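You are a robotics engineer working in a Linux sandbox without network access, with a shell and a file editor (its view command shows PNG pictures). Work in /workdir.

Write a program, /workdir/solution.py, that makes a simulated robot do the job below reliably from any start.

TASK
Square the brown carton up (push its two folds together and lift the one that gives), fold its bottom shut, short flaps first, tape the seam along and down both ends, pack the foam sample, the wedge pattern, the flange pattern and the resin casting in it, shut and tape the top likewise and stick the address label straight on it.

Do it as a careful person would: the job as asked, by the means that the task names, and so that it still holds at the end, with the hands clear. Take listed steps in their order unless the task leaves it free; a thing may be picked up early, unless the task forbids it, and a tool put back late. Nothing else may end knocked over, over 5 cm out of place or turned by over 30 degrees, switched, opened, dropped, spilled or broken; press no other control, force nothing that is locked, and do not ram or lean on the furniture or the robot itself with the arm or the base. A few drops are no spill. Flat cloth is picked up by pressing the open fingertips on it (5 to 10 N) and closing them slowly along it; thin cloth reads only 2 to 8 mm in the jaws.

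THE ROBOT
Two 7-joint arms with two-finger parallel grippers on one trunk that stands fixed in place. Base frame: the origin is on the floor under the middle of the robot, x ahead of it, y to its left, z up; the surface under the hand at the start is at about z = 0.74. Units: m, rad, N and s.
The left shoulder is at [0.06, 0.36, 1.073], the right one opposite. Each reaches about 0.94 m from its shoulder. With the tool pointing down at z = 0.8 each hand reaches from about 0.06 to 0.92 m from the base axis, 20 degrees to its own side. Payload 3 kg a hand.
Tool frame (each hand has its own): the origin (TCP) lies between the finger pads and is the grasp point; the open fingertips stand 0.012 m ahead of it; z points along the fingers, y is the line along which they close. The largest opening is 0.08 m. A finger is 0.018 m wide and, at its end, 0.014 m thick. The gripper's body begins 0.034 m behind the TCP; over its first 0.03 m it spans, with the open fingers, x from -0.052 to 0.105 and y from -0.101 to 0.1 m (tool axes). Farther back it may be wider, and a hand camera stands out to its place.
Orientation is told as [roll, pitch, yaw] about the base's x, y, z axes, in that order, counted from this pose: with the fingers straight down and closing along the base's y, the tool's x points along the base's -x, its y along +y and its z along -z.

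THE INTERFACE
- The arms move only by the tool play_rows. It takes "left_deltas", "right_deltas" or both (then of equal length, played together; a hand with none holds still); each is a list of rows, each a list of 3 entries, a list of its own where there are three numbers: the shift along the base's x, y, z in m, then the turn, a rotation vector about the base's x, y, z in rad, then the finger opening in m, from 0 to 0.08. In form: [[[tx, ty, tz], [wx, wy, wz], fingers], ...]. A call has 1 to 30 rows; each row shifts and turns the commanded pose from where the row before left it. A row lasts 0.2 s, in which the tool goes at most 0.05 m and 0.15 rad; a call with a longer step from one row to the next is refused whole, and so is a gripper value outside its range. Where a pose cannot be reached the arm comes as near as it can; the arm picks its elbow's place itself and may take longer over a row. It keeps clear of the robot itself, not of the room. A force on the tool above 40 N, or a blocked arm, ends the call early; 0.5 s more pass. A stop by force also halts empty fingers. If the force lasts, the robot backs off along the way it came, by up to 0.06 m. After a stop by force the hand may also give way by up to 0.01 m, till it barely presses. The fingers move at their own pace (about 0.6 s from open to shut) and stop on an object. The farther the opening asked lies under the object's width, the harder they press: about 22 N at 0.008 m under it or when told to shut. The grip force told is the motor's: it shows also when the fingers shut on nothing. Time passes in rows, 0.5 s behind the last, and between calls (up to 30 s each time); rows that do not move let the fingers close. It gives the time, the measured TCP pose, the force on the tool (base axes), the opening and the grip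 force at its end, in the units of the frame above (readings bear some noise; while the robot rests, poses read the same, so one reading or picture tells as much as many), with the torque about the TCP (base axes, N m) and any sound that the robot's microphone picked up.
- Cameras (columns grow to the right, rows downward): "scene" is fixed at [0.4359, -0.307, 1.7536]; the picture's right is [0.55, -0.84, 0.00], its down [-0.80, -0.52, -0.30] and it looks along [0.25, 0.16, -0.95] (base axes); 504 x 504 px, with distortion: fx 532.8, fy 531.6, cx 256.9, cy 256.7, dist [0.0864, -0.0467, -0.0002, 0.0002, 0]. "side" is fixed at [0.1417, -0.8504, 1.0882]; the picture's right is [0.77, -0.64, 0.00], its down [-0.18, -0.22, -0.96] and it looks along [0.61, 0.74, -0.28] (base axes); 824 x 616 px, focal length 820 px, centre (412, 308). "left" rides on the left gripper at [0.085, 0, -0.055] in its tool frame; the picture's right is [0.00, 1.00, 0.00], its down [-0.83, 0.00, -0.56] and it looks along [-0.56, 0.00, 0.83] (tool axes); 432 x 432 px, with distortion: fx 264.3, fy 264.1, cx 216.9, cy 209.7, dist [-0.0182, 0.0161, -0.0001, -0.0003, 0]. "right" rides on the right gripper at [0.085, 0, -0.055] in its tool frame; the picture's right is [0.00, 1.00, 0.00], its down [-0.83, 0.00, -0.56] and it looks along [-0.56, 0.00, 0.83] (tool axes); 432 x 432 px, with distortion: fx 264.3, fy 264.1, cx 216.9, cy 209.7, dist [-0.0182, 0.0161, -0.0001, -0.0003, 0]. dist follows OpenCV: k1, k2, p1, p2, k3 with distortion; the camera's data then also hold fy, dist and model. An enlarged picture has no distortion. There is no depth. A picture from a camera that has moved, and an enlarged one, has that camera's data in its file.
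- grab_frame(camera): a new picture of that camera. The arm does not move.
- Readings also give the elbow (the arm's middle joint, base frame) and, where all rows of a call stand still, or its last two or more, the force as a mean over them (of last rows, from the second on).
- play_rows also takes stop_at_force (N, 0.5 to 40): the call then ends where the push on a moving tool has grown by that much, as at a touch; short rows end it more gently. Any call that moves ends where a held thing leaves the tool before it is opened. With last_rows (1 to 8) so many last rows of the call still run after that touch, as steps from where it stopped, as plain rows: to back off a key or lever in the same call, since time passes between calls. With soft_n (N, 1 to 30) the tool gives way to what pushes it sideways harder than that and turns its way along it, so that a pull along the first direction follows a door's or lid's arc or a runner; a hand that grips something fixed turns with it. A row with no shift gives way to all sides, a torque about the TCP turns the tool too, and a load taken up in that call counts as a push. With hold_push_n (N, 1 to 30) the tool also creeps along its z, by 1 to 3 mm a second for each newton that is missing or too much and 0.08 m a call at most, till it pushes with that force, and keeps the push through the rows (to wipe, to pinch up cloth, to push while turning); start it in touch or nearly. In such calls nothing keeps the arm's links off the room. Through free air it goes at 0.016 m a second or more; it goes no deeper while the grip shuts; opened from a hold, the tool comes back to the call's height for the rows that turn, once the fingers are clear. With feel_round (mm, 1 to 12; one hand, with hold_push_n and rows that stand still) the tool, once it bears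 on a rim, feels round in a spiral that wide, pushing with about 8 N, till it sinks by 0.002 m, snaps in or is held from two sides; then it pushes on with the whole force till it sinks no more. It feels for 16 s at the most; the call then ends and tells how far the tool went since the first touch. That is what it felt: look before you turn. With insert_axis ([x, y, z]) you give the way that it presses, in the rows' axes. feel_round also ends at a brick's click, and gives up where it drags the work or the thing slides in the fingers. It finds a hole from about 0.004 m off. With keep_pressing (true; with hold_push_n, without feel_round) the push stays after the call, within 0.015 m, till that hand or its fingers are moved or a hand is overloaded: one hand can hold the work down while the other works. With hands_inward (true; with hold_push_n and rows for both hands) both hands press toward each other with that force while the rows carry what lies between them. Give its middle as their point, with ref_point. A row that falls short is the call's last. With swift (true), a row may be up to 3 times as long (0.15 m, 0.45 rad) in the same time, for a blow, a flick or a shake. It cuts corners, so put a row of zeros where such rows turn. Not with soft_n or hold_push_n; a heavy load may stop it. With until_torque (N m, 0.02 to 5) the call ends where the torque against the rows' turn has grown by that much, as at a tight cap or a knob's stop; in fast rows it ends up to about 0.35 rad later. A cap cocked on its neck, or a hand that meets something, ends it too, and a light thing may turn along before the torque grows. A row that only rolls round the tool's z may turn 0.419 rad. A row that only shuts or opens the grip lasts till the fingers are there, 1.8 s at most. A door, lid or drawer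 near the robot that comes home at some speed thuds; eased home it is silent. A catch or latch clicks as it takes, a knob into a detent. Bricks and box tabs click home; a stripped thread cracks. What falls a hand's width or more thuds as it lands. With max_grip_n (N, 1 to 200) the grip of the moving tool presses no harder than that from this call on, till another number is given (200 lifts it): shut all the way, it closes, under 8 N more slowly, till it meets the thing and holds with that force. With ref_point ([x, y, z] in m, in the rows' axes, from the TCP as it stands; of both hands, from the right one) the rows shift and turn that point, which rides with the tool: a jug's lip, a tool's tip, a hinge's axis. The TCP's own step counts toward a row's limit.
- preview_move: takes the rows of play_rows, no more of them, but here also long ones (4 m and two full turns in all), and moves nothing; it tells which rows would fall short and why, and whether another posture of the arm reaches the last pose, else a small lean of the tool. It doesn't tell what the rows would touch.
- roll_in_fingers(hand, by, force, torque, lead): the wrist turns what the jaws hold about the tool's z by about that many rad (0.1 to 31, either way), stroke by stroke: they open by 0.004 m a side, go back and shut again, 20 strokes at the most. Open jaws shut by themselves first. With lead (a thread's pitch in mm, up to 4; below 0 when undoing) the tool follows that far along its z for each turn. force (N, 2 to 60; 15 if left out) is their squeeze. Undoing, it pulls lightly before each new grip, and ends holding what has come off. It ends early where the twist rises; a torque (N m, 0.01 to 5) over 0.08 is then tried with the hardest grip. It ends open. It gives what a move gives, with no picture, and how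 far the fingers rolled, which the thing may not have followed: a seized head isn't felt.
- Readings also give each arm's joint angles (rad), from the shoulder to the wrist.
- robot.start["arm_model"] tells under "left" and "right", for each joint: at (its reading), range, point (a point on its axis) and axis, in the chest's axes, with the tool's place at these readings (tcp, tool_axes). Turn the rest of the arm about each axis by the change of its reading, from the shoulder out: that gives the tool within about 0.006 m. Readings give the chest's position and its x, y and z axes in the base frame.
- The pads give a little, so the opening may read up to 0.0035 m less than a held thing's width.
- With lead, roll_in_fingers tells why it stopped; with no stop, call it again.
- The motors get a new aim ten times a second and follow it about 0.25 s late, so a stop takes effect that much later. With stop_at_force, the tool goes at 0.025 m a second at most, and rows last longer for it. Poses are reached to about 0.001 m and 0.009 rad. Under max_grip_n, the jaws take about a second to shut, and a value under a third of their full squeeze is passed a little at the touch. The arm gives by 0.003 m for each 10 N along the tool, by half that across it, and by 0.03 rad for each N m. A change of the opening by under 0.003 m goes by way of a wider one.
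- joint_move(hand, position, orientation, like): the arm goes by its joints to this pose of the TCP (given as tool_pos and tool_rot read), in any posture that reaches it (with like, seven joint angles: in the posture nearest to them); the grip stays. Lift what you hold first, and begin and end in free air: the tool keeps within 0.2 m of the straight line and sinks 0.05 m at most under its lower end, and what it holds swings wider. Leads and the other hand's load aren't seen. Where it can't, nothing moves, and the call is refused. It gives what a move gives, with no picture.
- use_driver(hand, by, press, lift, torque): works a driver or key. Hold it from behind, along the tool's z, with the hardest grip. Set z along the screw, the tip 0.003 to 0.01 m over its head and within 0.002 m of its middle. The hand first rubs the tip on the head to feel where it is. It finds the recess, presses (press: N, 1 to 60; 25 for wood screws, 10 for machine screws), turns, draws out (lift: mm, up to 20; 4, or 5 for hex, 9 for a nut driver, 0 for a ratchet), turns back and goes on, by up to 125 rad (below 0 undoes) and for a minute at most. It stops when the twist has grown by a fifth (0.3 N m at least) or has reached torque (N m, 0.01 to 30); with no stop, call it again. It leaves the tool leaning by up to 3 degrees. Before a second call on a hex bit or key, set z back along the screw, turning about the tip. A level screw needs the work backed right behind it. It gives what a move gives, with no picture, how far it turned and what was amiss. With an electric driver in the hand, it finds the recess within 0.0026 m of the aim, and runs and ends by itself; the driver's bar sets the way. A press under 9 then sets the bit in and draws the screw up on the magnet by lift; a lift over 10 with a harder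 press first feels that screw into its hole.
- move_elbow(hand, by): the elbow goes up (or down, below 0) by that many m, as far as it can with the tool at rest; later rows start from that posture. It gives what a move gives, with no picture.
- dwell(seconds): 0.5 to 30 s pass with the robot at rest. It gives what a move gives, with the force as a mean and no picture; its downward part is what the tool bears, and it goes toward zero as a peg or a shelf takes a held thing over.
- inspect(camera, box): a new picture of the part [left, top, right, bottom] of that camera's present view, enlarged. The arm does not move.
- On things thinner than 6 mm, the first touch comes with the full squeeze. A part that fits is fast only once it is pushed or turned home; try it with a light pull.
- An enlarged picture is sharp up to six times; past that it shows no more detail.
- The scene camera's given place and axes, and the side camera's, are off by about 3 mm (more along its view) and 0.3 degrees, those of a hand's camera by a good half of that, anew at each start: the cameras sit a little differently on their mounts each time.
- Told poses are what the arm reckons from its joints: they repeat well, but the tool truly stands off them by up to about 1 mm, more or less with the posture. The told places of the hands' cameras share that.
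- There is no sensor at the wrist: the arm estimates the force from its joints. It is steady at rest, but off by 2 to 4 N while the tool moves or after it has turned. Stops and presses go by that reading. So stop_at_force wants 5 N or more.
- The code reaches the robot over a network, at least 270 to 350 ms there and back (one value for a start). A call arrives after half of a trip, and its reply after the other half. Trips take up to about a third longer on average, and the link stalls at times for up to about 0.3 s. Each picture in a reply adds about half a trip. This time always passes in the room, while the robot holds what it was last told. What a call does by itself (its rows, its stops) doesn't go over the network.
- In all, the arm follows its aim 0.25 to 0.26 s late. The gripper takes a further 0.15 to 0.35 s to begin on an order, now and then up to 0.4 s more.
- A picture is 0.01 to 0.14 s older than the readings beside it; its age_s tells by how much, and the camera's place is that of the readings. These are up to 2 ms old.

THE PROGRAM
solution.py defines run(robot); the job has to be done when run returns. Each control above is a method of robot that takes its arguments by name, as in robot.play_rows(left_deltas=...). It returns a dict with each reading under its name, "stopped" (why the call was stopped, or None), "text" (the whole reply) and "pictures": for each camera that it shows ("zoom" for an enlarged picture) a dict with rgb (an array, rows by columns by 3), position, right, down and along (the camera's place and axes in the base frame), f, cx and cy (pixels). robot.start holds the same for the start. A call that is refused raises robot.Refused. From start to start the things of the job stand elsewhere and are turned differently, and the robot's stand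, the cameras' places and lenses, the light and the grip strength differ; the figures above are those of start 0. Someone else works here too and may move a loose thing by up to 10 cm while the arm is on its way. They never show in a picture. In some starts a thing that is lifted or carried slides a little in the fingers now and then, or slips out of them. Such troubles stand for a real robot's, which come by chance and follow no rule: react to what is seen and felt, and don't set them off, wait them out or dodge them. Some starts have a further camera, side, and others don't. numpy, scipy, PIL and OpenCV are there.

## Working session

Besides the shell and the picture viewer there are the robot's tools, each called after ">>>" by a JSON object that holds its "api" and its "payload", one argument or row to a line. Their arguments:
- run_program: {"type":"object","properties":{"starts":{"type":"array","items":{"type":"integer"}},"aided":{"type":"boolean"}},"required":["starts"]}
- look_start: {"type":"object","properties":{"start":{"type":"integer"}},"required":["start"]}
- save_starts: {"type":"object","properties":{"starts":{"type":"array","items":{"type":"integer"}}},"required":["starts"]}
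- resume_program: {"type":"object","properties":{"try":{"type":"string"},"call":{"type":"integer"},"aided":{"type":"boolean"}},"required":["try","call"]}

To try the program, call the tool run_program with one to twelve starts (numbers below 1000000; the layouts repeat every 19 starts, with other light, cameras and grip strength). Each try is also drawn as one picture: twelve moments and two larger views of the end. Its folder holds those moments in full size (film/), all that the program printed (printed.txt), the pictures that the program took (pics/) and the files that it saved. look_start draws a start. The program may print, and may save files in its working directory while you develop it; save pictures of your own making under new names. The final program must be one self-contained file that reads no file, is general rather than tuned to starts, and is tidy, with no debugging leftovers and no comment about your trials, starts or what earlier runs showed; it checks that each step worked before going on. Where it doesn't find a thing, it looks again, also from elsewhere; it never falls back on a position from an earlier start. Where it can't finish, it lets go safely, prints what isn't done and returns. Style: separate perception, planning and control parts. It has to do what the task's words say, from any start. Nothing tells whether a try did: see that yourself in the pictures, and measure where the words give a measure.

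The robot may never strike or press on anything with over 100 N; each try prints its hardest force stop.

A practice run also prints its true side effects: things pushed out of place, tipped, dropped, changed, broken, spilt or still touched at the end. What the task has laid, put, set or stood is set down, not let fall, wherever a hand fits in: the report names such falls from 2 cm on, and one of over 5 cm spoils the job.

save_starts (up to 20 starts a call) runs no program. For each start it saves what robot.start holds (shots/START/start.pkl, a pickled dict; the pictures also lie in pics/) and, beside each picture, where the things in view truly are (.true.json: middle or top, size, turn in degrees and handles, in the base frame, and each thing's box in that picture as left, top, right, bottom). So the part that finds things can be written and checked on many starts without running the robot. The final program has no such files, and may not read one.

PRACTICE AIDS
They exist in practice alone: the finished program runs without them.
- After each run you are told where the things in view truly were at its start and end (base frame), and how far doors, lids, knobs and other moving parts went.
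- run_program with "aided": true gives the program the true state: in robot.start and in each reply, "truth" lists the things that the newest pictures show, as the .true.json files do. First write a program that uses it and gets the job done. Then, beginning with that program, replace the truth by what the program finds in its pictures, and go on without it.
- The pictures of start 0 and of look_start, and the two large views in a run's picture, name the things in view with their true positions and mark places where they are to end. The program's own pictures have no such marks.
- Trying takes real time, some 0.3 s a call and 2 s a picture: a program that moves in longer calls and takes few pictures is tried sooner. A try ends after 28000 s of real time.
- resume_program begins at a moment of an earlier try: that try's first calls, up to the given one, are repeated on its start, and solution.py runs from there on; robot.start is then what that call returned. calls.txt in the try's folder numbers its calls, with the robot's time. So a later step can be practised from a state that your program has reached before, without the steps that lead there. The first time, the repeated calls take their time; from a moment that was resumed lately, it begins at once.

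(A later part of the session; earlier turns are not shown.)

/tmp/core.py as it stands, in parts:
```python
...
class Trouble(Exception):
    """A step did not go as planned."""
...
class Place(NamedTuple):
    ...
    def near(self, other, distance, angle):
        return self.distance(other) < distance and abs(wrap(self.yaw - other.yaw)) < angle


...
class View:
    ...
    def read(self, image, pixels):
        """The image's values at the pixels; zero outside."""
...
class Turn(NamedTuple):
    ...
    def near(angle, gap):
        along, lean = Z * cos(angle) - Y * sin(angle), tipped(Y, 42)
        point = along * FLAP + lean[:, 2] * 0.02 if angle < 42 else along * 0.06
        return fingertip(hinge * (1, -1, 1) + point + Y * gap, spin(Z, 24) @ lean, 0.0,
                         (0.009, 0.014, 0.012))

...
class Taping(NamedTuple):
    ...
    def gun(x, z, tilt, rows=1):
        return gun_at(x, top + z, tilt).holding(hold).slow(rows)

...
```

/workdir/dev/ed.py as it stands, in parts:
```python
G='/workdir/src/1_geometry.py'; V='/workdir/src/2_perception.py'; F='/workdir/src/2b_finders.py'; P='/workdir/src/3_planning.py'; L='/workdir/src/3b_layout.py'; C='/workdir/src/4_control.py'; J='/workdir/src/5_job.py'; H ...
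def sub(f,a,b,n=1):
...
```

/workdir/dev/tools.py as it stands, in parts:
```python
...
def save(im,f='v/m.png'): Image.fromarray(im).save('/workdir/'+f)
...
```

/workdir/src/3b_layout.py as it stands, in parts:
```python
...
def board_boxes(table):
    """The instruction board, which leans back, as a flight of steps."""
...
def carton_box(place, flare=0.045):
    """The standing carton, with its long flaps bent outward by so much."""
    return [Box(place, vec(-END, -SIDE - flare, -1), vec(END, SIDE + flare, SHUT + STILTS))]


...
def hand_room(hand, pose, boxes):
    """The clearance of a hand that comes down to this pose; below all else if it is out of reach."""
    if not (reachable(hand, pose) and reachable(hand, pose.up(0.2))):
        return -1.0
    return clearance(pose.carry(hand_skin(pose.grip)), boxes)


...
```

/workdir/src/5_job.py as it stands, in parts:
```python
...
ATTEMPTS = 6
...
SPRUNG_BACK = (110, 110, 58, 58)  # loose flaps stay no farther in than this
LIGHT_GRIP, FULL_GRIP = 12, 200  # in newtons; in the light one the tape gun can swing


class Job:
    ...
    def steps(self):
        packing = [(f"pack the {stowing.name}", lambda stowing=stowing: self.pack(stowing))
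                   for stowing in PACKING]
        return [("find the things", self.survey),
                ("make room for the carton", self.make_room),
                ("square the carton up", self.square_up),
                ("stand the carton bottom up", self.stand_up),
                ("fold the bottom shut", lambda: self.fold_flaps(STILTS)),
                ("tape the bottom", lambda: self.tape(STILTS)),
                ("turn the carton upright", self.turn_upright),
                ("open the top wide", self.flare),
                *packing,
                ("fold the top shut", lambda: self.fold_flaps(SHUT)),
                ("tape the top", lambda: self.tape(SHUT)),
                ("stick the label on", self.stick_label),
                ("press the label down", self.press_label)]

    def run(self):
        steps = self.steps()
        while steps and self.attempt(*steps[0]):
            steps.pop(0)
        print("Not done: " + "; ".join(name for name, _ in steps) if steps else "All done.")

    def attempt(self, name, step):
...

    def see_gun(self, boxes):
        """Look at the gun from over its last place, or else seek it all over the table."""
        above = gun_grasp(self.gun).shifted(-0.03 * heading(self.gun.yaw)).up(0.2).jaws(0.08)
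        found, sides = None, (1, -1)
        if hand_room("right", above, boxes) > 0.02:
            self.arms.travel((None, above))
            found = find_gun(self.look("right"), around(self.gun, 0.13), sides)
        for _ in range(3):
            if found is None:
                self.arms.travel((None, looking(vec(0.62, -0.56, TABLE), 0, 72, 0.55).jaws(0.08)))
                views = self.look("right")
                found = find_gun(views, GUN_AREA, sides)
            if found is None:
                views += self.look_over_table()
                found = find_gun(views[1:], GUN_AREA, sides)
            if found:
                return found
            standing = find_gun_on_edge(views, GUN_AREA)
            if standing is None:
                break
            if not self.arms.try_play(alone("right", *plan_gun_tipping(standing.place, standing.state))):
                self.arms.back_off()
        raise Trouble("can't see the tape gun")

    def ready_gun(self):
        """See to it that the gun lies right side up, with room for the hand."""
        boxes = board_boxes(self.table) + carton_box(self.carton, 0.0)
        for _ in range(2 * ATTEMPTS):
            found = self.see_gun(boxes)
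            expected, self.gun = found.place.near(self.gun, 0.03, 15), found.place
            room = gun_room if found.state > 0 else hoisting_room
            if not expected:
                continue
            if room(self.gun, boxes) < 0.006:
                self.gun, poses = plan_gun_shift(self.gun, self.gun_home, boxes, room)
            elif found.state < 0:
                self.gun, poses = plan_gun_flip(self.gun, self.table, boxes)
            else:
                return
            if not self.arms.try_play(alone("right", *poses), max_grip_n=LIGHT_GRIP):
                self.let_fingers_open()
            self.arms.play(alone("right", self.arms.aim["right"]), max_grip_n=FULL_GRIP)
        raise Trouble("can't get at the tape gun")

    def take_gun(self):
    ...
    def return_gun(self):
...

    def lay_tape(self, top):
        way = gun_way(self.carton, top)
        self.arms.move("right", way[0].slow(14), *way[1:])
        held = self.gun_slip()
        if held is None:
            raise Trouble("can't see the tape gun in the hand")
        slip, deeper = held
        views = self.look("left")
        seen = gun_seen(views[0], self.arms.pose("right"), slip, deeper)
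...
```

```bash
cd /workdir && cat src/4_control.py; grep -n "def taping_strokes" -B45 -A95 src/3_planning.py
```

```text
# ======================================================================
# Control: the arms
# ======================================================================

ROW_SHIFT, ROW_TURN = 0.04, 0.14
SHORTFALLS = 8                   # small ones that a stroke may have


class Arms:
    """Plays strokes, and keeps track of where each hand has been told to be."""

    def __init__(self, robot):
        self.robot = robot
        self.reply = robot.start
        self.sounds = []
        self.aim = {hand: self.pose(hand).jaws(float(np.clip(self.opening(hand), 0, 0.08)))
                    for hand in HANDS}

    def pose(self, hand):
        turn = Rotation.from_euler("xyz", self.reply[f"{hand}_tool_rot"]).as_matrix()
        return Pose(np.array(self.reply[f"{hand}_tool_pos"], float), turn @ DOWN)

    def opening(self, hand):
        return self.reply[f"{hand}_gripper_width"]

    def holds(self, hand):
        """Whether the fingers grip something thicker than card."""
        return self.opening(hand) > 0.012 and self.reply[f"{hand}_grip_force"] > 3

    def off_aim(self, hand, goal, distance=0.01):
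        pose = self.pose(hand)
        return (np.linalg.norm(pose.p - goal.p) > distance
                or np.linalg.norm(rotation_vector(pose.R @ goal.R.T)) > 6 * distance)

    def trim(self, hand):
        """Count further moves from where the hand really is."""
        self.aim[hand] = self.pose(hand).jaws(self.aim[hand].grip)

    def divided(self, stroke, finely=True):
        """The stroke with a pose for each moving hand in each row."""
        now = {hand: self.aim[hand] for index, hand in enumerate(HANDS) if any(pair[index] for pair in stroke)}
        rows = []
        for pair in stroke:
            goals = {hand: pair[HANDS.index(hand)] or now[hand] for hand in now}
            ways = {hand: turning(hand, now[hand], goal) for hand, goal in goals.items()}
            count = max(max(goal.rows, np.linalg.norm(goal.p - now[hand].p) / ROW_SHIFT,
                            *(np.linalg.norm(rotation_vector(ways[hand](s + 0.01) @ ways[hand](s).T))
                              * 100 / ROW_TURN for s in (0, 0.5, 0.99))) for hand, goal in goals.items())
            for share in np.linspace(0, 1, int(np.ceil(count - 1e-6)) + 1)[1:] if finely else (1,):
                rows.append({hand: Pose(now[hand].p + share * (goal.p - now[hand].p), ways[hand](share),
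                                        float(now[hand].grip if goal.grip is None else goal.grip))
                             for hand, goal in goals.items()})
            now = rows[-1]
        return rows

    def deltas(self, rows):
        deltas = {}
        for hand in rows[0]:
            poses = [self.aim[hand]] + [row[hand] for row in rows]
            deltas[f"{hand}_deltas"] = [[(b.p - a.p).tolist(), rotation_vector(b.R @ a.R.T).tolist(), b.grip]
                                        for a, b in zip(poses, poses[1:])]
        return deltas

    def misses(self, stroke):
        """How many of the stroke's first 30 poses the arms would not reach from their present posture."""
        text = self.robot.preview_move(**self.deltas(self.divided(stroke[:30], finely=False)))["text"]
        return text.count("short by") + sum(rows.count(",") for rows in re.findall(r"fall short: ([^(]*)", text))

    def easiest(self, strokes):
        """The first of the strokes that is within reach, or else the one that is most nearly so."""
        misses = []
        for stroke in strokes:
            misses.append(self.misses(stroke))
            if not misses[-1]:
                break
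        return strokes[np.argmin(misses)]

    def send(self, rows, **options):
        """Play up to 30 rows, and give the number of those that were begun."""
        self.reply = self.robot.play_rows(**self.deltas(rows), **options)
        for line in re.findall(r"heard:(.*)", self.reply["text"]):
            self.sounds += re.findall(r"\w+", line)
        ended = re.search(r"(?:stopped in|arm can:) row (\d+)", f"{self.reply['stopped']} {self.reply['text']}")
        count = min(int(ended.group(1)), len(rows)) if ended else len(rows)
        self.aim.update(rows[count - 1])
        return count

    def play(self, stroke, **options):
        """Play a stroke in the base frame; raise Trouble if it is stopped or falls well short."""
        rows, self.sounds = self.divided(stroke), []
        for _ in range(len(rows) // 30 + SHORTFALLS):
            rows = rows[self.send(rows[:30], **options):]
            short = re.findall(r"(left|right) hand out of reach", self.reply["text"])
            astray = any(self.off_aim(hand, self.aim[hand], 0.02) for hand in short)
            for hand in HANDS if self.reply["stopped"] else short:
                self.trim(hand)
                if self.reply[f"{hand}_grip_force"] < 3 and self.opening(hand) > self.aim[hand].grip + 0.004:
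                    self.aim[hand] = self.aim[hand].jaws(min(self.opening(hand), 0.08))
            if self.reply["stopped"] or astray:
                break
            if not rows:
                return
            rows = self.divided([tuple(map(row.get, HANDS)) for row in rows])
        raise Trouble(self.reply["stopped"] or "a pose is out of reach")

    def move(self, hand, *poses):
        self.play(alone(hand, *poses))

    def try_play(self, stroke, **options):
        try:
            self.play(stroke, **options)
        except Trouble:
            return False
        return True

    def feel(self, hand, *poses):
        """Move slowly through the poses, but no farther than to a touch."""
        try:
            self.play(alone(hand, *poses), stop_at_force=8)
        except Trouble as trouble:
            if "changed by" not in str(trouble):
                raise

    def travel(self, pair):
        """Go through free air, rising early, and end with elbow and wrist in a plain posture."""
        halfway = tuple(goal and Pose(self.aim[hand].p + (goal.p - self.aim[hand].p)
                                      * (0.35, 0.35, 0.8 if goal.p[2] > self.aim[hand].p[2] else 0.1),
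                                      turning(hand, self.aim[hand], goal)(0.3))
                        for hand, goal in zip(HANDS, pair))
        self.try_play([halfway, pair])
        for hand, goal in zip(HANDS, pair):
            joints = self.reply[f"{hand}_joint angles"]
            if goal and (self.off_aim(hand, goal) or abs(joints[2]) > 0.9 or abs(joints[4]) > 0.9):
                self.reposture(hand, goal)

    def reposture(self, hand, goal, like=None):
        """Go to the goal by the joints, in a posture like the given or else the plain one."""
        azimuth = bearing(goal.p - SHOULDERS[hand])
        turns = np.radians([-azimuth, twist(hand, goal)[0] - azimuth]) * SIDES[hand]
        try:
            self.reply = self.robot.joint_move(
                hand=hand, position=goal.p.tolist(), like=like or [turns[0], 0.0, 0.0, 2.1, 0.0, 1.0, turns[1]],
                orientation=Rotation.from_matrix(goal.R @ DOWN).as_euler("xyz").tolist())
        except self.robot.Refused:
            pass
        self.trim(hand)
        if self.off_aim(hand, goal):
            raise Trouble(f"the {hand} hand can't get into place")

    def raise_elbow(self, hand):
        self.reply = self.robot.move_elbow(hand=hand, by=0.15)

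    def back_off(self):
        """Take both hands off whatever they touch, up and apart."""
        low = [hand for hand in HANDS if self.aim[hand].p[2] < 1.12]
        for hand in low:
            pose = self.aim[hand]
            away = Z if pose.R[2, 2] < -0.85 else unit(0.5 * Z - pose.R[:, 2])
            self.try_play(alone(hand, pose.shifted(0.03 * away).slow(4)))
        for hand in low:
            pose = self.aim[hand]
            inward = unit((SHOULDERS[hand] - pose.p) * (1, 1, 0)) * 0.04 * (stretch(hand, pose) > 0.62)
            rise = max(1.07 - pose.p[2], 0.06)
            self.try_play(alone(hand, pose.up(0.6 * rise).slow(8), pose.up(rise).shifted(inward).slow(4)))
        for hand in HANDS:
            crowding = 0.3 - (self.aim["left"].p[1] - self.aim["right"].p[1])
            if crowding > 0:
                self.try_play(alone(hand, self.aim[hand].shifted(Y * SIDES[hand] * min(crowding, 0.15))))

    def picture(self, hand):
        reply = self.robot.grab_frame(camera=hand)
        return reply["pictures"][hand]
352-def gun_at(x, z, tilt):
353-    """The gun's pose with its roller in the seam's plane; its handle is upright at a tilt of 40."""
354-    along = X * sin(40 - tilt) - Z * cos(40 - tilt)
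355-    R = np.column_stack([along, np.cross(-Y, along), -Y])
356-    return Pose(vec(x, 0, z) - R @ GUN_ROLLER, R)
357-
358-
359-GUN_LEVEL = Pose(vec(0.61, -0.5, 0.96), spin(Z, 87) @ DOWN)
360-
361-
362-def gun_way(place, top):
363-    """Base frame: tool poses that bring the gun from level to upright beside the carton.
364-
365-    Its weight stays in the plane of the jaws, so that it does not twist in them.
366-    """
367-    ready = gun_at(END + 0.07, top, 53).holding(gun_hold()).at(place)
368-    yaw = place.yaw + 256
369-    way = [GUN_LEVEL]
370-    for share in np.linspace(0, 1, 10)[1:]:
371-        R = spin(Z, 100 + (yaw - 100) * share ** 2) @ spin(Y, 90 * share) @ spin(Z, -13) @ DOWN
372-        way.append(Pose(GUN_LEVEL.p + share * (ready.p - GUN_LEVEL.p), R))
373-    return way + [ready]
374-
375-
376-def gun_hoist(gun, turn):
377-    """Base frame: held by its handle's end, the gun swings up about its nose till it hangs from the fingers."""
378-    nose = vec(GUN_NOSE[:, 0].max(), 0, GUN_NOSE[:, 2].min())
379-    R = spin(Y, -25) @ spin(Z, turn) @ DOWN
380-    arc = [Pose(nose + spin(Y, angle) @ (vec(-0.04, 0, GUN_AXIS) - nose), R, 0.0).at(gun) for angle in range(0, 91, 3)]
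381-    return arc + [arc[-1].up(0.012)]
382-
383-
384-class Taping(NamedTuple):
385-    """The strokes that lay one strip of tape, in their order."""
386-    hold_flaps: list
387-    anchor: list
388-    onto_top: list
389-    along_top: list
390-    come_back: list
391-    down_end: list
392-    let_carton_go: list
393-    cut: list
394-    leave: list
395-
396-
397:def taping_strokes(top, hold, extra=0.0):
398-    """The roller goes up the right end, along the seam and down the left end; extra presses harder."""
399-    def gun(x, z, tilt, rows=1):
400-        return gun_at(x, top + z, tilt).holding(hold).slow(rows)
401-
402-    def blade_clear(tilt):
403-        return max(ROLLER_RADIUS, (gun_at(0, 0, tilt).carry(GUN_BLADE))[0] - 0.001)
404-
405-    wall, ride, steep, last = ROLLER_RADIUS - 0.007 - extra, 0.007 - extra / 2, 72, -36
406-    down = [pair[0] for pair in pressing_down(top)]
407-    flaps = down[-1]
408-    over = [Pose(vec(x, y, top + z), frame(-Z, Y), 0.0) for x, y, z in ((-0.38, 0.04, 0.252), (-0.18, 0.06, 0.212))]
409-
410-    hold_flaps = alone("left", down[0].shifted(vec(-0.05, 0, 0.03)), *down[1:], flaps.up(-0.005).slow(3))
411-    anchor = alone("right", gun(END + 0.035, -0.04, steep, 9), gun(END + 0.017, -0.04, steep, 2),
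412-                   gun(END + wall, -0.04, steep, 4), gun(END + wall, -0.04, steep, 2),
413-                   gun(END + wall, -0.02, steep, 5))
414-    onto_top = alone("right", gun(END + wall, -0.005, steep, 3),
415-                     *[gun(END + radius * cos(angle), radius * sin(angle), min(steep, 119 - angle), 2)
416-                       for angle, radius in ((15, wall + 0.002), (35, 0.008), (60, 0.009), (90, 0.0095))],
417-                     gun(END - 0.02, ride + 0.001, 25, 3), gun(END - 0.06, ride, 22, 4))
418-    onto_top += alone("left", flaps.shifted(vec(-0.02, 0, 0.02)).slow(2), flaps.shifted(vec(-0.14, 0, 0.12)), over[0])
419-    along_top = alone("right", gun(-END, ride, 22, 14),
420-                      *[gun(-END - radius * sin(angle), radius * cos(angle), 22 - 47 * angle / 90, 2)
421-                        for angle, radius in zip(range(15, 91, 15), (0.009, 0.011, 0.013, 0.014, 0.015, 0.016))],
422-                      gun(-END - 0.018, -0.006, last, 3))
423-    down_end = alone("right", gun(-END - wall + 0.001, -0.006, last, 4), gun(-END - wall + 0.001, -0.04, last, 7),
424-                     gun(-END - wall + 0.001, -0.04, last, 2), gun(-END - ROLLER_RADIUS, -0.04, last, 2))
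425-    cut = alone("right", *[gun(-END - blade_clear(tilt), -0.04, tilt) for tilt in range(last + 6, 21, 6)],
426-                gun(-END - 0.04, -0.035, 18, 3), gun(-END - 0.06, 0.075, 30, 6))
427-    return Taping(hold_flaps, anchor, onto_top, along_top, alone("left", over[1]), down_end,
428-                  alone("left", *over[::-1]), cut, alone("right", gun(END + 0.03, 0.07, 48, 8)))
429-
430-
431-def holding_strokes(top):
432-    """Ways for the left fingers to press on the top, so that the roller can't push the carton away."""
433-    strokes = []
434-    for aside, back in ((0, 0), (12, 0), (12, 8), (18, 12), (0, -10), (12, -8)):
435-        corner = 0.014 * sin(aside) + 0.009 * abs(sin(back))
436-        finger = fingertip(vec(-0.02, 0.053, top + corner), spin(X, -back) @ spin(Y, -aside) @ frame(-Z, Y), 0.0, (0, 0, 0.012))
437-        strokes.append(alone("left", finger.up(0.12), finger.up(0.025), finger.slow(3), finger.up(-0.006).slow(3)))
438-    return strokes
439-
440-
441-def gun_escape(place, top, tool):
442-    """Base frame: tool poses that take the roller off the carton from wherever it is, and up."""
443-    x, _, z = place.to_local(tool.carry(gun_hold().carry(GUN_ROLLER)))
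444-    off = tool.shifted(place.axes @ X * np.sign(x) * 0.035 * (z < top + 0.004))
445-    return [off.slow(4), off.up(max(top + 0.07 - z, 0.0)).slow(6)]
446-
447-
448-class Stowing(NamedTuple):
449-    """How an item goes in: the hand is as long as the carton, so it tilts to reach to either side."""
450-    name: str
451-    tilt: float                  # fingers toward the right end
452-    lean: float                  # fingers away from the robot
453-    push: Optional[tuple] = None  # tilt beside the item, then place and opening of the upright hand
454-
455-
456-PACKING = (Stowing("foam sample", -25, 12, (6, -0.005, 0.08)),
457-           Stowing("wedge pattern", 9, 5, (-21, 0.005, 0.08)),
458-           Stowing("flange pattern", 9, 5, (-21, -0.003, 0.0)),
459-           Stowing("resin casting", -12, 8))
460-
461-
462-def inside(tilt, lean, height, x=None):
463-    """The left hand in the open carton, as far to the side as its tilt allows."""
464-    if x is None:
465-        x = np.sign(tilt) * (LENGTH / 2 - 0.004 - 0.1 * cos(tilt) + 0.034 * abs(sin(tilt)))
466-    R = spin(Y, -tilt) @ spin(X, lean) @ frame(-Z, Y)
467-    return Pose(vec(x, -np.interp(lean, (5, 12), (0.02, 0.011)), height), R)
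468-
469-
470-LABEL_POSTURES = ([0.5, 0.4, -0.2, 2.0, -2.3, 0.3, 1.0], [-0.2, 0.6, 0.9, 2.0, -2.5, 0.1, 1.0],
471-                  [1.4, 0.8, -0.9, 2.0, 2.4, 0.4, -3.3])
472-
473-
474-def label_grasp(label):
475-    """Base frame: the left hand at the free end of the label on its feeder."""
476-    R = frame(X * cos(33) - Z * sin(33), Y)
477-    return Pose(vec(-LABEL_GRIP, 0, FEEDER_HEIGHT + 0.005), R, 0.03).at(label)
478-
479-
480-def label_pick_stroke(label):
481-    """Base frame: to the label's free end, and then off with it."""
482-    grasp, back = label_grasp(label), -heading(label.yaw)
483-    there = alone("left", grasp.shifted(back * 0.06 + Z * 0.16), grasp.shifted(back * 0.04 + Z * 0.05),
484-                  grasp.shifted(back * 0.035 + Z * 0.003).slow(4), grasp.slow(5), grasp.jaws(0.0).slow(5))
485-    away = alone("left", *[grasp.jaws(0.0).shifted(back * x + Z * z).slow(rows)
486-                           for x, z, rows in ((0.02, 0.02, 4), (0.06, 0.07, 5), (0.07, 0.16, 3))])
487-    return there, away
488-
489-
490-LABEL_SPOT = vec(-0.025, -0.0415, 2 * SHUT)      # its middle, on the near flap
491-
492-
```

```bash
cd /workdir && python3 - <<'E'
from PIL import Image, ImageDraw
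d='runs/067_start114/pics/'
names=['108_right','110_right','112_right','119_left','120_right','123_right','125_right','127_right','129_right','135_right','137_left','157_right','172_right','181_right','317_right','319_right','321_right','323_right','329_right','330_left']
W=360
im=Image.new('RGB',(W*5,W*4))
for i,n in enumerate(names):
    p=Image.open(d+n+'.png').convert('RGB').resize((W,W))
    ImageDraw.Draw(p).text((4,4),n,fill=(0,255,255))
    im.paste(p,(W*(i%5),W*(i//5)))
im.save('v/m.png')
E
cat dev/hook.py | head -120; cat /tmp/x.py
```

```text
# ---------------- development hook ----------------
import sys, os, json, pickle, time, traceback
np.set_printoptions(precision=3, suppress=True, linewidth=200)
_LOG = open("log.txt", "a", buffering=1)
_D = {"calls": 0, "truth": {}, "time": 0.0, "pic": 0}
STOP_AT = 99
SUBST = True


def log(*a):
    print("[%d %.0f]" % (_D["calls"], _D["time"]), *a, file=_LOG)


def where():
    f = sys._getframe(); n = []
    while f:
        if f.f_code.co_name not in ("run", "attempt", "<lambda>", "play", "move", "try_play", "call", "_play", "where", "_see", "send", "wrapped", "_attempt") and isinstance(f.f_locals.get("self"), (Job, Arms)):
            n.append(f.f_code.co_name)
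        f = f.f_back
    return "/".join(n[::-1])


def mm(v):
    return ",".join("%.0f" % (1000 * x) for x in v)


def pl(p):
    return "None" if p is None else "%.0f,%.0f,%.1f" % (p[0] * 1000, p[1] * 1000, p[2])


class Spy:
    def __init__(self, robot):
        self.r = robot; self.Refused = robot.Refused; self.start = robot.start; self.take(robot.start)

    def take(self, reply):
        _D["time"] = reply.get("time", _D["time"])
        for t in reply.get("truth") or []:
            _D["truth"][t["name"]] = dict(t, seen=_D["calls"])

    def __getattr__(self, name):
        def call(**kw):
            try:
                reply = getattr(self.r, name)(**kw)
            except self.Refused as e:
                log("REFUSED", name, str(e)[:200]); raise
            _D["calls"] += 1
            self.take(reply)
            tc = true_carton()
            if tc and _D.get("tc") and (tc[0].distance(_D["tc"]) > 0.006 or abs(wrap(tc[0].yaw - _D["tc"].yaw, 180)) > 2.5) and not re.search("carry|square_up|see_flaps$|bring_shut_carton$", where()):
                log("MOVED", where(), pl(_D["tc"]), "->", pl(tc[0]))
                _D["tc"] = None
            if tc and (not _D.get("tc") or re.search("carry|square_up|see_flaps$|bring_shut_carton$", where())):
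                _D["tc"] = tc[0]
            if name == "preview_move":
                log("PREVIEW", reply["text"][:300].replace("\n", " | "))
            if name == "move_elbow":
                log("ELBOW", np.round(reply["left_elbow"], 2))
            if name == "grab_frame":
                _D["pic"] += 1
            if name == "joint_move":
                log("JM", where(), kw["hand"], mm(kw["position"]), np.round(reply[kw["hand"] + "_joint angles"], 1), reply["stopped"])
            if name == "play_rows":
                s = ""
                for h in HANDS:
                    if h + "_deltas" in kw:
                        s += " %s%s F%s w%.0f q%s g%.0f" % (h[0], mm(reply[h + "_tool_pos"]), ",".join("%.0f" % x for x in reply[h + "_ft_force"]), 1000 * reply[h + "_gripper_width"], ",".join("%.1f" % x for x in reply[h + "_joint angles"]), reply[h + "_grip_force"])
                        n = len(kw[h + "_deltas"])
                heard = re.findall(r"heard:(.*)", reply["text"])
                short = re.findall(r"[^\n]*short by[^\n]*", reply["text"])
                if short:
                    open("short.txt", "a").write(reply["text"] + "\n")
                    short = [re.sub(r"hand out of reach.*?\(", "", short[0])]
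                log(" ", where(), n, s, *heard, *(["STOP", reply["stopped"]] if reply["stopped"] else []), *(["SHORT", short[0][:200]] if short else []))
            return reply
        return call


def true_carton():
    T = _D["truth"]
    if "brown carton" not in T or "brown carton inside" not in T:
        return None
    walls = sorted([t for n, t in T.items() if n.endswith(" wall")], key=lambda t: -t["seen"])
    if not walls:
        return None
    F = vec(*T["brown carton"]["centre"]); up = -unit(walls[0]["axis"]); a = heading(T["brown carton"]["yaw"])
    a = unit(a - up * (a @ up)); w = np.cross(a, up)
    th = walls[0]["now"] if "back" not in walls[0]["name"] else 180 - walls[0]["now"]
    if th < 78 and w[2] > 0.9:
        return Place(F[0], F[1], T["brown carton"]["yaw"]), 0.0, th, None
    if w @ (vec(*T["brown carton inside"]["top"]) - F) < 0:
        a, w = -a, -w
    c = F + w * (0.00175 + 0.08 * sin(th)) + a * 0.08 * cos(th)
    place = Place(c[0], c[1], wrap(bearing(a) + 90, 180) - 90)
    flaps = [np.nan] * 4
    for n, t in T.items():
        if n.endswith("flap") and t["pivot"][2] > c[2] + 0.03 and abs(up[2]) > 0.9 and t["seen"] > _D["calls"] - 3:
            q = place.to_local(t["pivot"])
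            flaps[int(q[0] > 0) if abs(q[0]) > 0.06 else 2 + int(q[1] > 0)] = t["now"]
    return place, c[2] - TABLE, th, vec(*flaps)


def true_place(name):
    t = _D["truth"].get(name)
    if t is None or t["seen"] < _D["calls"] - 6:
        return None
    if "gun" in name:
        return Place(*t["handles"][0][:2], t["yaw"])
    return Place(*t["centre"][:2], t["yaw"] + 90 * ("label" in name))


def diff(a, b, period=360):
    return "-" if a is None or b is None else "d%.1f,%.1f,%.1f" % (1000 * (a.x - b.x), 1000 * (a.y - b.y), wrap(a.yaw - b.yaw, period))


_see_carton = Job.see_carton


def _see(self, height, *stages):
SUBST = False
```

View /workdir/v/m.png

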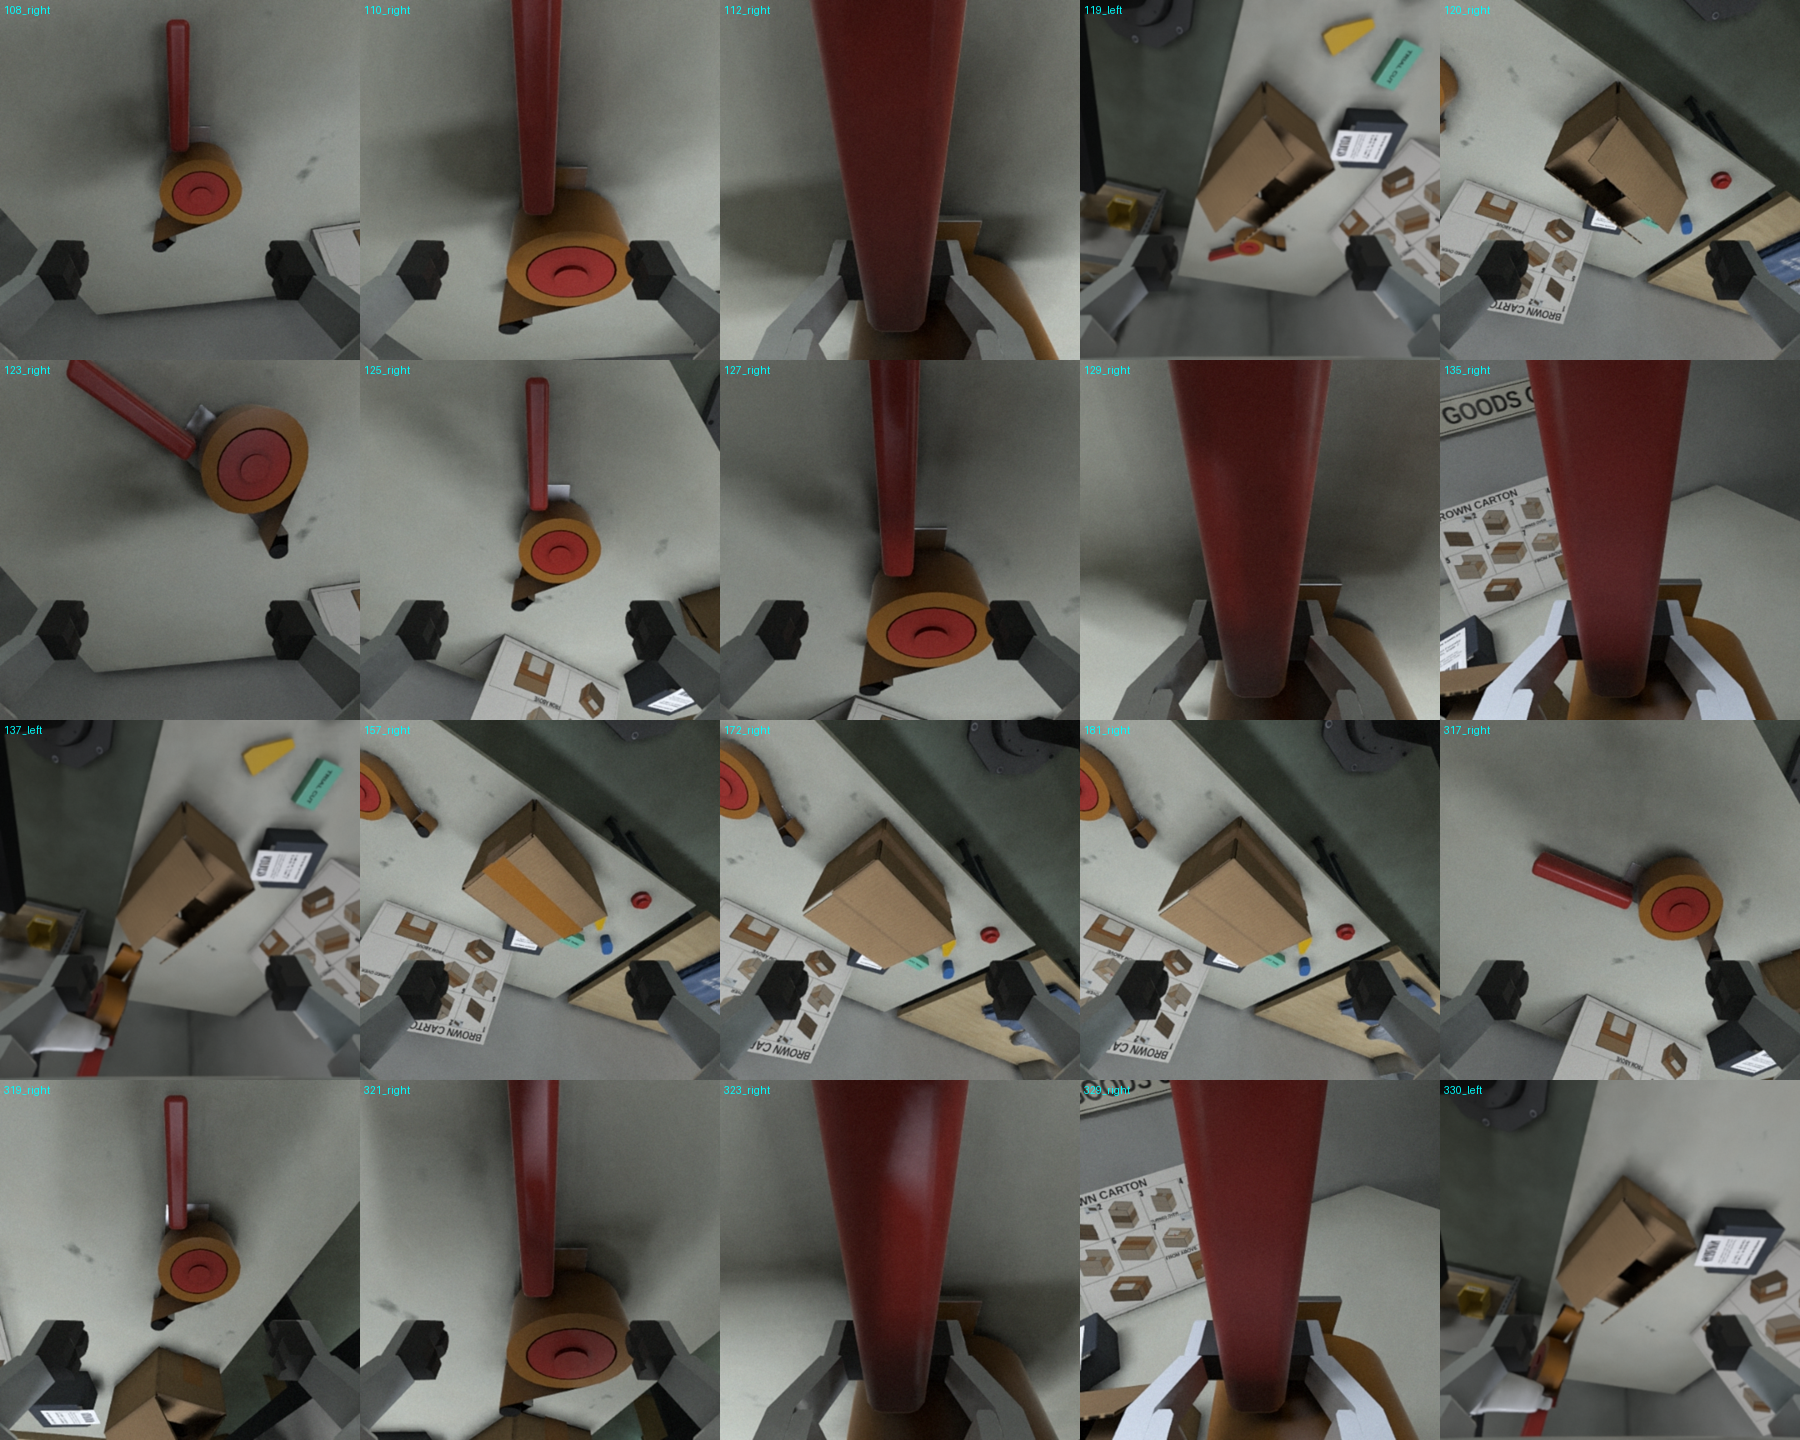

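```bash
cd /workdir && for d in runs/066_*; do grep -h "FIND_GUN" $d/log.txt | awk '{print $4}' | tr '\n' ' '; echo; done; sed -n 120,260p dev/hook.py
```

```text
535,-730,1.8 536,-731,2.6 534,-730,2.1 
481,-667,9.8 484,-668,10.1 480,-666,9.6 
647,-681,20.6 648,-683,21.0 648,-682,20.8 
696,-662,16.1 697,-663,16.6 694,-662,16.4 
505,-690,9.8 506,-691,9.9 503,-691,9.6 
633,-705,3.6 634,-706,3.8 630,-707,3.4 
683,-742,30.0 683,-744,30.3 683,-743,29.8 
649,-606,-11.3 650,-607,-11.3 649,-607,-11.3 
556,-590,10.8 554,-590,10.3 555,-591,11.0 
564,-682,19.2 564,-682,19.0 562,-683,18.9 
605,-689,10.5 604,-690,10.3 608,-689,11.1 
647,-658,19.5 647,-659,19.6 647,-659,19.7 
def _see(self, height, *stages):
    t0 = time.process_time()
    try:
        r = _see_carton(self, height, *stages)
    except Trouble:
        tc = true_carton(); log("SEE FAIL", tc and (pl(tc[0]), tc[1:])); raise
    tc = true_carton()
    log("SEE", where(), pl(self.carton), "stage", r[0], np.round(r[1]), "score %.2f" % _D.get("score", 0), *((diff(self.carton, tc[0]), "h%.0f a%.0f" % (1000 * tc[1], tc[2]), tc[3] if tc[3] is None else np.round(tc[3])) if tc else ()), "cpu%.1f" % (time.process_time() - t0))
    return r


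Job.see_carton = _see


def watch(name, show):
    fn = globals()[name]

    def wrapped(*a, **k):
        t0 = time.process_time()
        r = fn(*a, **k)
        try:
            out = show(r, *a, **k)
            if isinstance(out, list):
                log("SUBST", name); r = out[1]; out = out[0]
            if out is not None:
                log(name.upper(), out, "cpu%.1f" % (time.process_time() - t0))
        except Exception:
            log("hook error", name, traceback.format_exc()[-300:])
        return r
    globals()[name] = wrapped


def s_place(true_name):
    def show(r, *a, **k):
        t = true_place(true_name); text = pl(r) + " " + diff(r, t)
        if SUBST and t and (r is None or r.distance(t) > 0.02 or abs(wrap(r.yaw - t.yaw)) > 10):
            return [text + " true " + pl(t), t]
        return text
    return show


def s_gun(r, *a, **k):
    return "%s %s %s" % (pl(r and r.place), diff(r and r.place, true_place("red tape gun")), r and "side %d %.2f" % (r.state, r.score))


def s_item(r, views, item, near=None, area=None):
    name = [n for n in ITEMS if ITEMS[n].colour == item.colour][0]; t = true_place(name)
    return "%s %s %s %s" % (name.split()[0], pl(r and r.place), diff(r and r.place, t, 360 if "wedge" in name else 180), r and round(r.score, 2))


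def s_flat(r, *a, **k):
    t = true_carton()
    return "%s %s %s" % (pl(r and r.place), diff(r and r.place, t and t[0]), r and round(r.score, 2))


def s_locate(r, views, colour, *a, **k):
    if colour == "card" and r:
        _D["score"] = r.score if _D.get("score_at") != _D["calls"] else max(r.score, _D["score"]); _D["score_at"] = _D["calls"]


def s_handle(r, view, tool, *a, **k):
    t = _D["truth"].get("red tape gun"); s = "None" if r is None else "%.1f %s" % (r[0], mm(r[1:]))
    if t and t["seen"] >= _D["calls"] - 1:
        d = tool.R.T @ (vec(*t["centre"]) - vec(*t["handles"][0]))
        s += " true slip %.1f handle at %s" % (-np.degrees(np.arctan2(d[2], -d[0])), mm(tool.R.T @ (vec(*t["handles"][0]) - tool.p)))
    return s


def s_label(r, view, tool):
    t = _D["truth"].get("address label")
    if r is None:
        return "None"
    return "middle %s yaw %.1f" % (mm(tool.carry(r.p)), bearing(tool.R @ r.R[:, 0])) + (" true %s %s" % (mm(t["centre"]), t["yaw"] + 90) if t else "")


def plain(x):
    if isinstance(x, tuple) and hasattr(x, "_fields"):
        return {"@": type(x).__name__, "v": [plain(v) for v in x]}
    if isinstance(x, dict):
        return {k: plain(v) for k, v in x.items()}
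    if isinstance(x, (list, tuple)):
        return type(x)(plain(v) for v in x)
    return x


def rich(x):
    if isinstance(x, dict) and "@" in x:
        r = globals()[x["@"]](*[rich(v) for v in x["v"]])
        if x["@"] == "Item":
            return next((i for i in ITEMS.values() if i.colour == r.colour and np.allclose(i.hi, r.hi)), r)
        return r
    if isinstance(x, dict):
        return {k: rich(v) for k, v in x.items()}
    if isinstance(x, (list, tuple)):
        return type(x)(rich(v) for v in x)
    return x


def things_line():
    tc = true_carton(); out = []
    for n in ITEMS:
        t = _D["truth"].get(n)
        if t and tc:
            out.append("%s %s y%.0f t%.0f" % (n[:2], mm(tc[0].to_local(t["centre"])), wrap(t["yaw"] - tc[0].yaw), t["tilt"]))
    return " | ".join(out)


def run(robot):
    for name, show in dict(find_gun=s_gun, find_gun_on_edge=s_gun, plan_gun_flip=lambda r, *a: pl(r[0]), plan_pull=lambda r, *a: r[0] + mm(r[1][3].p) + " " + mm(r[1][4].p), find_label=s_place("address label"), find_item=s_item, find_flat_carton=s_flat, locate=s_locate,
                           camera_shift=lambda r, *a: str(r if r is None else mm(r * 10)), handle_seen=s_handle, label_seen=s_label, gun_seen=lambda r, *a: str(r), tape_cover=lambda r, *a: str(np.round(r, 3)),
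                           find_table=lambda r, *a: mm(r[:2]) + " " + pl(r[2]), lies_inside=lambda r, *a: str(r) + " " + things_line(), find_stuck_label=lambda r, *a: str(r), find_posture=lambda r, *a: r[0] + " " + pl(r[1]),
                           plan_layout=lambda r, *a: " ".join(map(pl, r[:3])) + " " + str(r[3]), plan_parking=lambda r, *a: pl(r), plan_drag=lambda r, *a: pl(r[0]), plan_gun_shift=lambda r, *a: pl(r[0]), shows_carton=lambda r, *a: None if r else "False", plan_labelling=lambda r, *a, **k: pl(r)).items():
        if name in globals():
            watch(name, show)
    spy = Spy(robot); job = Job(spy); first = 0
    number = int(re.search(r"start(\d+)", os.getcwd()).group(1))
    if robot.start["time"] > 0:
        path = json.load(open("/workdir/dev/resume.json"))[str(number)]
        state = rich(pickle.load(open(path, "rb"))); first = state.pop("step"); _D["calls"] = state.pop("calls"); job.arms.aim = state.pop("aim")
        job.__dict__.update(state); job.mount = state.get('mount', {})
    steps = job.steps(); names = [n for n, _ in steps]
    job.steps = lambda: steps[first:STOP_AT]
    _attempt_ = job.attempt; _let_go = job.let_go

    def _attempt(name, step):
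        k = names.index(name); log("STEP", k, name)
        pickle.dump(plain(dict({a: v for a, v in job.__dict__.items() if a != "arms" and not callable(v)}, step=k, calls=_D["calls"], aim=job.arms.aim)), open("ck%d.pkl" % k, "wb"))
        return _attempt_(name, step)

    def let_go():
        log("TROUBLE", str(sys.exc_info()[1])[:200])
        for cam in ("side", "scene"):
            try:
                spy.grab_frame(camera=cam)
            except robot.Refused:
                pass
        _let_go()
    job.attempt, job.let_go = _attempt, let_go
    try:
        if "main" in globals():
            main(job, number)
```

```bash
cd /workdir && python3 - <<'E'
p='src/5_job.py'
s=open(p).read()
def sub(a,b):
    global s
    assert s.count(a)==1,a
    s=s.replace(a,b)
sub('''                ("turn the carton upright", self.turn_upright),''','''                ("clear the tape gun away", self.put_gun_back),
                ("turn the carton upright", self.turn_upright),''')
sub('''                ("stick the label on", self.stick_label),''','''                (TIDYING, self.put_gun_back),
                ("stick the label on", self.stick_label),''')
sub('''        steps = self.steps()
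        while steps and self.attempt(*steps[0]):
            steps.pop(0)
        print("Not done: " + "; ".join(name for name, _ in steps) if steps else "All done.")
''','''        undone = []
        for name, step in self.steps():
            if set(undone) - {TIDYING} or not self.attempt(name, step):
                undone.append(name)
        print("Not done: " + "; ".join(undone) if undone else "All done.")
''')
sub('''LIGHT_GRIP, FULL_GRIP = 12, 200  # in newtons; in the light one the tape gun can swing
''','''LIGHT_GRIP, FULL_GRIP = 12, 200  # in newtons; in the light one the tape gun can swing
TIDYING = "put the tape gun back"  # the one step on which the later ones don't depend
''')
sub('''    def see_gun(self, boxes):
        """Look at the gun from over its last place, or else seek it all over the table."""
''','''    def beside_gun(self):
        return board_boxes(self.table) + carton_box(self.carton, 0.0)

    def see_gun(self):
        """Look at the gun from over its last place, or else seek it all over the table."""
''')
sub('''        if hand_room("right", above, boxes) > 0.02:''','''        if hand_room("right", above, self.beside_gun()) > 0.02:''')
sub('''        boxes = board_boxes(self.table) + carton_box(self.carton, 0.0)
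        for _ in range(2 * ATTEMPTS):
            found = self.see_gun(boxes)''','''        boxes = self.beside_gun()
        for _ in range(2 * ATTEMPTS):
            found = self.see_gun()''')
sub('''    def lay_tape(self, top):''','''    def put_gun_back(self):
        """See to it that the gun lies in its place; it may have left the fingers on its way there."""
        for _ in range(3):
            found = self.see_gun()
            self.gun = found.place
            if found.state > 0 and self.gun.near(self.gun_home, 0.025, 15):
                return
            self.take_gun()
            self.return_gun()
        raise Trouble("the tape gun doesn't lie in its place")

    def lay_tape(self, top):''')
open(p,'w').write(s)
E
grep -n "see_gun\|ready_gun" src/*.py dev/*.py | cut -c1-160; grep -n "def carton_box" -A8 src/*.py; grep -n "def find_gun(" -A32 src/2b_finders.py; grep -n "def gun_room" -B3 -A75 src/3b_layout.py
```

```text
src/5_job.py:402:    def see_gun(self):
src/5_job.py:426:    def ready_gun(self):
src/5_job.py:430:            found = self.see_gun()
src/5_job.py:448:            self.ready_gun()
src/5_job.py:486:            found = self.see_gun()
src/3b_layout.py:48:def carton_box(place, flare=0.045):
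src/3b_layout.py-49-    """The standing carton, with its long flaps bent outward by so much."""
src/3b_layout.py-50-    return [Box(place, vec(-END, -SIDE - flare, -1), vec(END, SIDE + flare, SHUT + STILTS))]
src/3b_layout.py-51-
src/3b_layout.py-52-
src/3b_layout.py-53-FLAT_SKIN = skin([np.vstack(lying_carton(2))])
src/3b_layout.py-54-GUN_SKIN = skin(GUN_PARTS + [GUN_ROLL * (1, -1, 1)], 0.02)       # on either side
src/3b_layout.py-55-
src/3b_layout.py-56-
139:def find_gun(views, area, sides=(1,)):
140-    """The gun, known by its red handle and hub.  Its state is 1, or -1 where it lies with its plate up."""
141-    finds = []
142-    for side in sides:
143-        hub = GUN_HUB if side > 0 else GUN_HUB[GUN_HUB[:, 1] > 0.035] * (1, -1, 1)
144-        marks = [("red", inner_points([GUN_HANDLE], 30)), ("red", inner_points([hub], 24))]
145-        for guess in search(views, marks, area, range(-180, 180, 8), 0.008, keep=4):
146-            best = fit(views, "red", placed([GUN_HANDLE, hub]), guess, PLACE_SPREAD, spacing=3.0)
147-            place = Place(*best.values[:2], wrap(best.values[2]))
148-            signs = [evidence(views, colour, place.to_base(points)).mean() for colour, points in marks]
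149-            if best.score > 0.5 and best.count > 30 and min(signs) > 0.25:
150-                finds.append(Found(place, side, best.score + min(signs)))
151-    return max(finds, key=lambda found: found.score, default=None)
152-
153-
154-def find_gun_on_edge(views, area):
155-    """The gun where a fall has left it on its edge.  Its state is the side toward which its plate faces."""
156-    finds = []
157-    for side in (1, -1):
158-        handle, roll, hub = map(gun_on_edge(side).carry, (GUN_HANDLE, GUN_ROLL, GUN_HUB))
159-        marks = [("red", inner_points([handle], 30)), ("gun", inner_points([roll], 24))]
160-        for guess in search(views, marks, area, range(-180, 180, 8), 0.008, keep=2):
161-            best = fit(views, "gun", placed([handle, roll]), guess, PLACE_SPREAD, spacing=3.0)
162-            place = Place(*best.values[:2], wrap(best.values[2]))
163-            signs = [evidence(views, colour, place.to_base(points)).mean()
164-                     for colour, points in marks + [("red", inner_points([hub], 24))]]
165-            if best.score > 0.4 and min(signs[:2]) > 0.4:
166-                finds.append(Found(place, side, best.score + 0.3 * signs[2]))
167-    return max(finds, key=lambda found: found.score, default=None)
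168-
169-
170-def find_label(views, area, near=None):
171-    """The place of the label: its dark feeder is found first, and then how the label lies on it."""
197-    return Pose(gun.origin, gun.axes, 0.05).holding(gun_hold())
198-
199-
200:def gun_room(gun, boxes):
201-    return hand_room("right", gun_grasp(gun), boxes)
202-
203-
204-def hoisting_room(gun, boxes, turns=(180, 0)):
205-    """The clearance and spare reach for hoisting the gun, with the hand at the best of these turns."""
206-    def room(pose):
207-        spare = REACH + 0.006 - stretch("right", pose)
208-        return min(clearance(pose.carry(hand_skin()), boxes), spare) if wrist_allows("right", pose) else -1.0
209-
210-    return max(min(map(room, gun_hoist(gun, turn)[::10])) for turn in turns)
211-
212-
213-def plan_gun_shift(gun, home, boxes, room):
214-    """Base frame: poses that slide the gun by its handle toward its home, to where room(place, boxes) is enough."""
215-    handle = Item("red", [GUN_HANDLE], 0.0, 0.045)
216-    grasp = plan_grasp(handle, gun, boxes, ("right",), (0, 18, -18, 34, -34), (0, 12, -12, 22, -22), (0, 1, -1))
217-    ends = [gun.moved(dx, dy, turn) for dx in (-0.08, -0.04, 0, 0.04) for dy in (-0.08, -0.04, 0, 0.04)
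218-            for turn in (0, 20, -20, 40, -40)]
219-
220-    def worth(end):
221-        return (min(room(end, boxes), hand_room("right", grasp.held.at(end), boxes),
222-                    clearance(end.to_base(GUN_SKIN), boxes), 0.02)
223-                - 0.03 * end.distance(home) - 0.00005 * abs(wrap(end.yaw - home.yaw)))
224-
225-    end, start = max(ends, key=worth), grasp.pose.at(gun)
226-    return end, [start.up(0.15), start.up(0.04), start.slow(5), start.jaws(0.0).slow(5),
227-                 *[grasp.held.at(gun.toward(end, share)).jaws(0.0) for share in np.linspace(0.1, 1, 10)],
228-                 grasp.held.at(end).slow(4), grasp.held.at(end).up(0.15).slow(5)]
229-
230-
231-def plan_gun_flip(gun, table, boxes):
232-    """Base frame: poses that hoist the gun and lay it down on its other side, and where it then lies."""
233-    turn = 180 if hoisting_room(gun, boxes, (180,)) >= 0.006 else 0
234-    nose = gun.to_base(GUN_ROLLER)
235-    ends = [Place(*(vec(x, y, 0) - 0.1 * heading(yaw))[:2], yaw) for x in table.front + vec(0.1, 0.15, 0.2, 0.25)
236-            for y in (-0.48, -0.54, -0.6, -0.66) for yaw in range(-180, 180, 30)]
237-
238-    def worth(end):
239-        body = end.to_base(GUN_SKIN)
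240-        return (min(hoisting_room(end, boxes, (180 - turn,)), gun_room(end, boxes), clearance(body, boxes),
241-                    0.3 * (body[:, 0].min() - table.front), 0.02)
242-                - 0.03 * np.linalg.norm(end.to_base(GUN_ROLLER) - nose))
243-
244-    end = max(ends, key=worth)
245-    up, down = gun_hoist(gun, turn), gun_hoist(end, 180 - turn)[::-1]
246-    start, last = up[0].jaws(0.05), down[-1].jaws(0.05)
247-    return end, [start.up(0.2), start.up(0.04), start.slow(5), up[0].slow(7), *up[1:],
248-                 down[0].slow(20), down[0].slow(3), down[1].slow(3), *down[2:],
249-                 down[-1].slow(2), last.slow(4), last.up(0.2).slow(6)]
250-
251-
252-def plan_gun_tipping(gun, side):
253-    """Base frame: poses in which the fingertips brush up the roll and tip the gun off its edge, onto its plate."""
254-    x, _, z = gun_on_edge(side).carry(GUN_ROLL).mean(0)
255-    points = gun.to_base([vec(x, 0.016 * side, 0) + spin(X, -angle * side) @ vec(0, -0.053 * side, z + height)
256-                          for angle, height in zip(np.linspace(-6, 48, 10), np.linspace(0.025, 0.049, 10))])
257-    outward = unit((points[0] - SHOULDERS["right"]) * (1, 1, 0))
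258-    for lean in (5, 15, 25, 35, 45):
259-        arc = [fingertip(point, tipped(outward, lean, outward), 0.0, (0, 0, 0.012)).slow(2) for point in points]
260-        if max(stretch("right", pose) for pose in arc) < REACH - 0.01:
261-            break
262-    start = arc[0].shifted(-gun.axes @ Y * 0.008 * side)
263-    return [start.up(0.12), start.slow(5), *arc, arc[-1].up(0.12)]
264-
265-
266-def plan_pull(item, place, table, boxes):
267-    """Base frame: a hand, and poses in which it presses on a hemmed-in item and slides it into the open."""
268-    body = skin([np.vstack(item.parts)])
269-
270-    def worth(end):
271-        way = np.vstack([place.toward(end, share).to_base(body) for share in (0.33, 0.67, 1)])
272-        return (min(plan_grasp(item, end, boxes, ("left",), (0, 12)).room, 0.012) - 0.05 * end.distance(place)
273-                + 3 * min(clearance(way, boxes), 0.003, way[:, 0].min() - table.front))
274-
275-    def liking(option):
```

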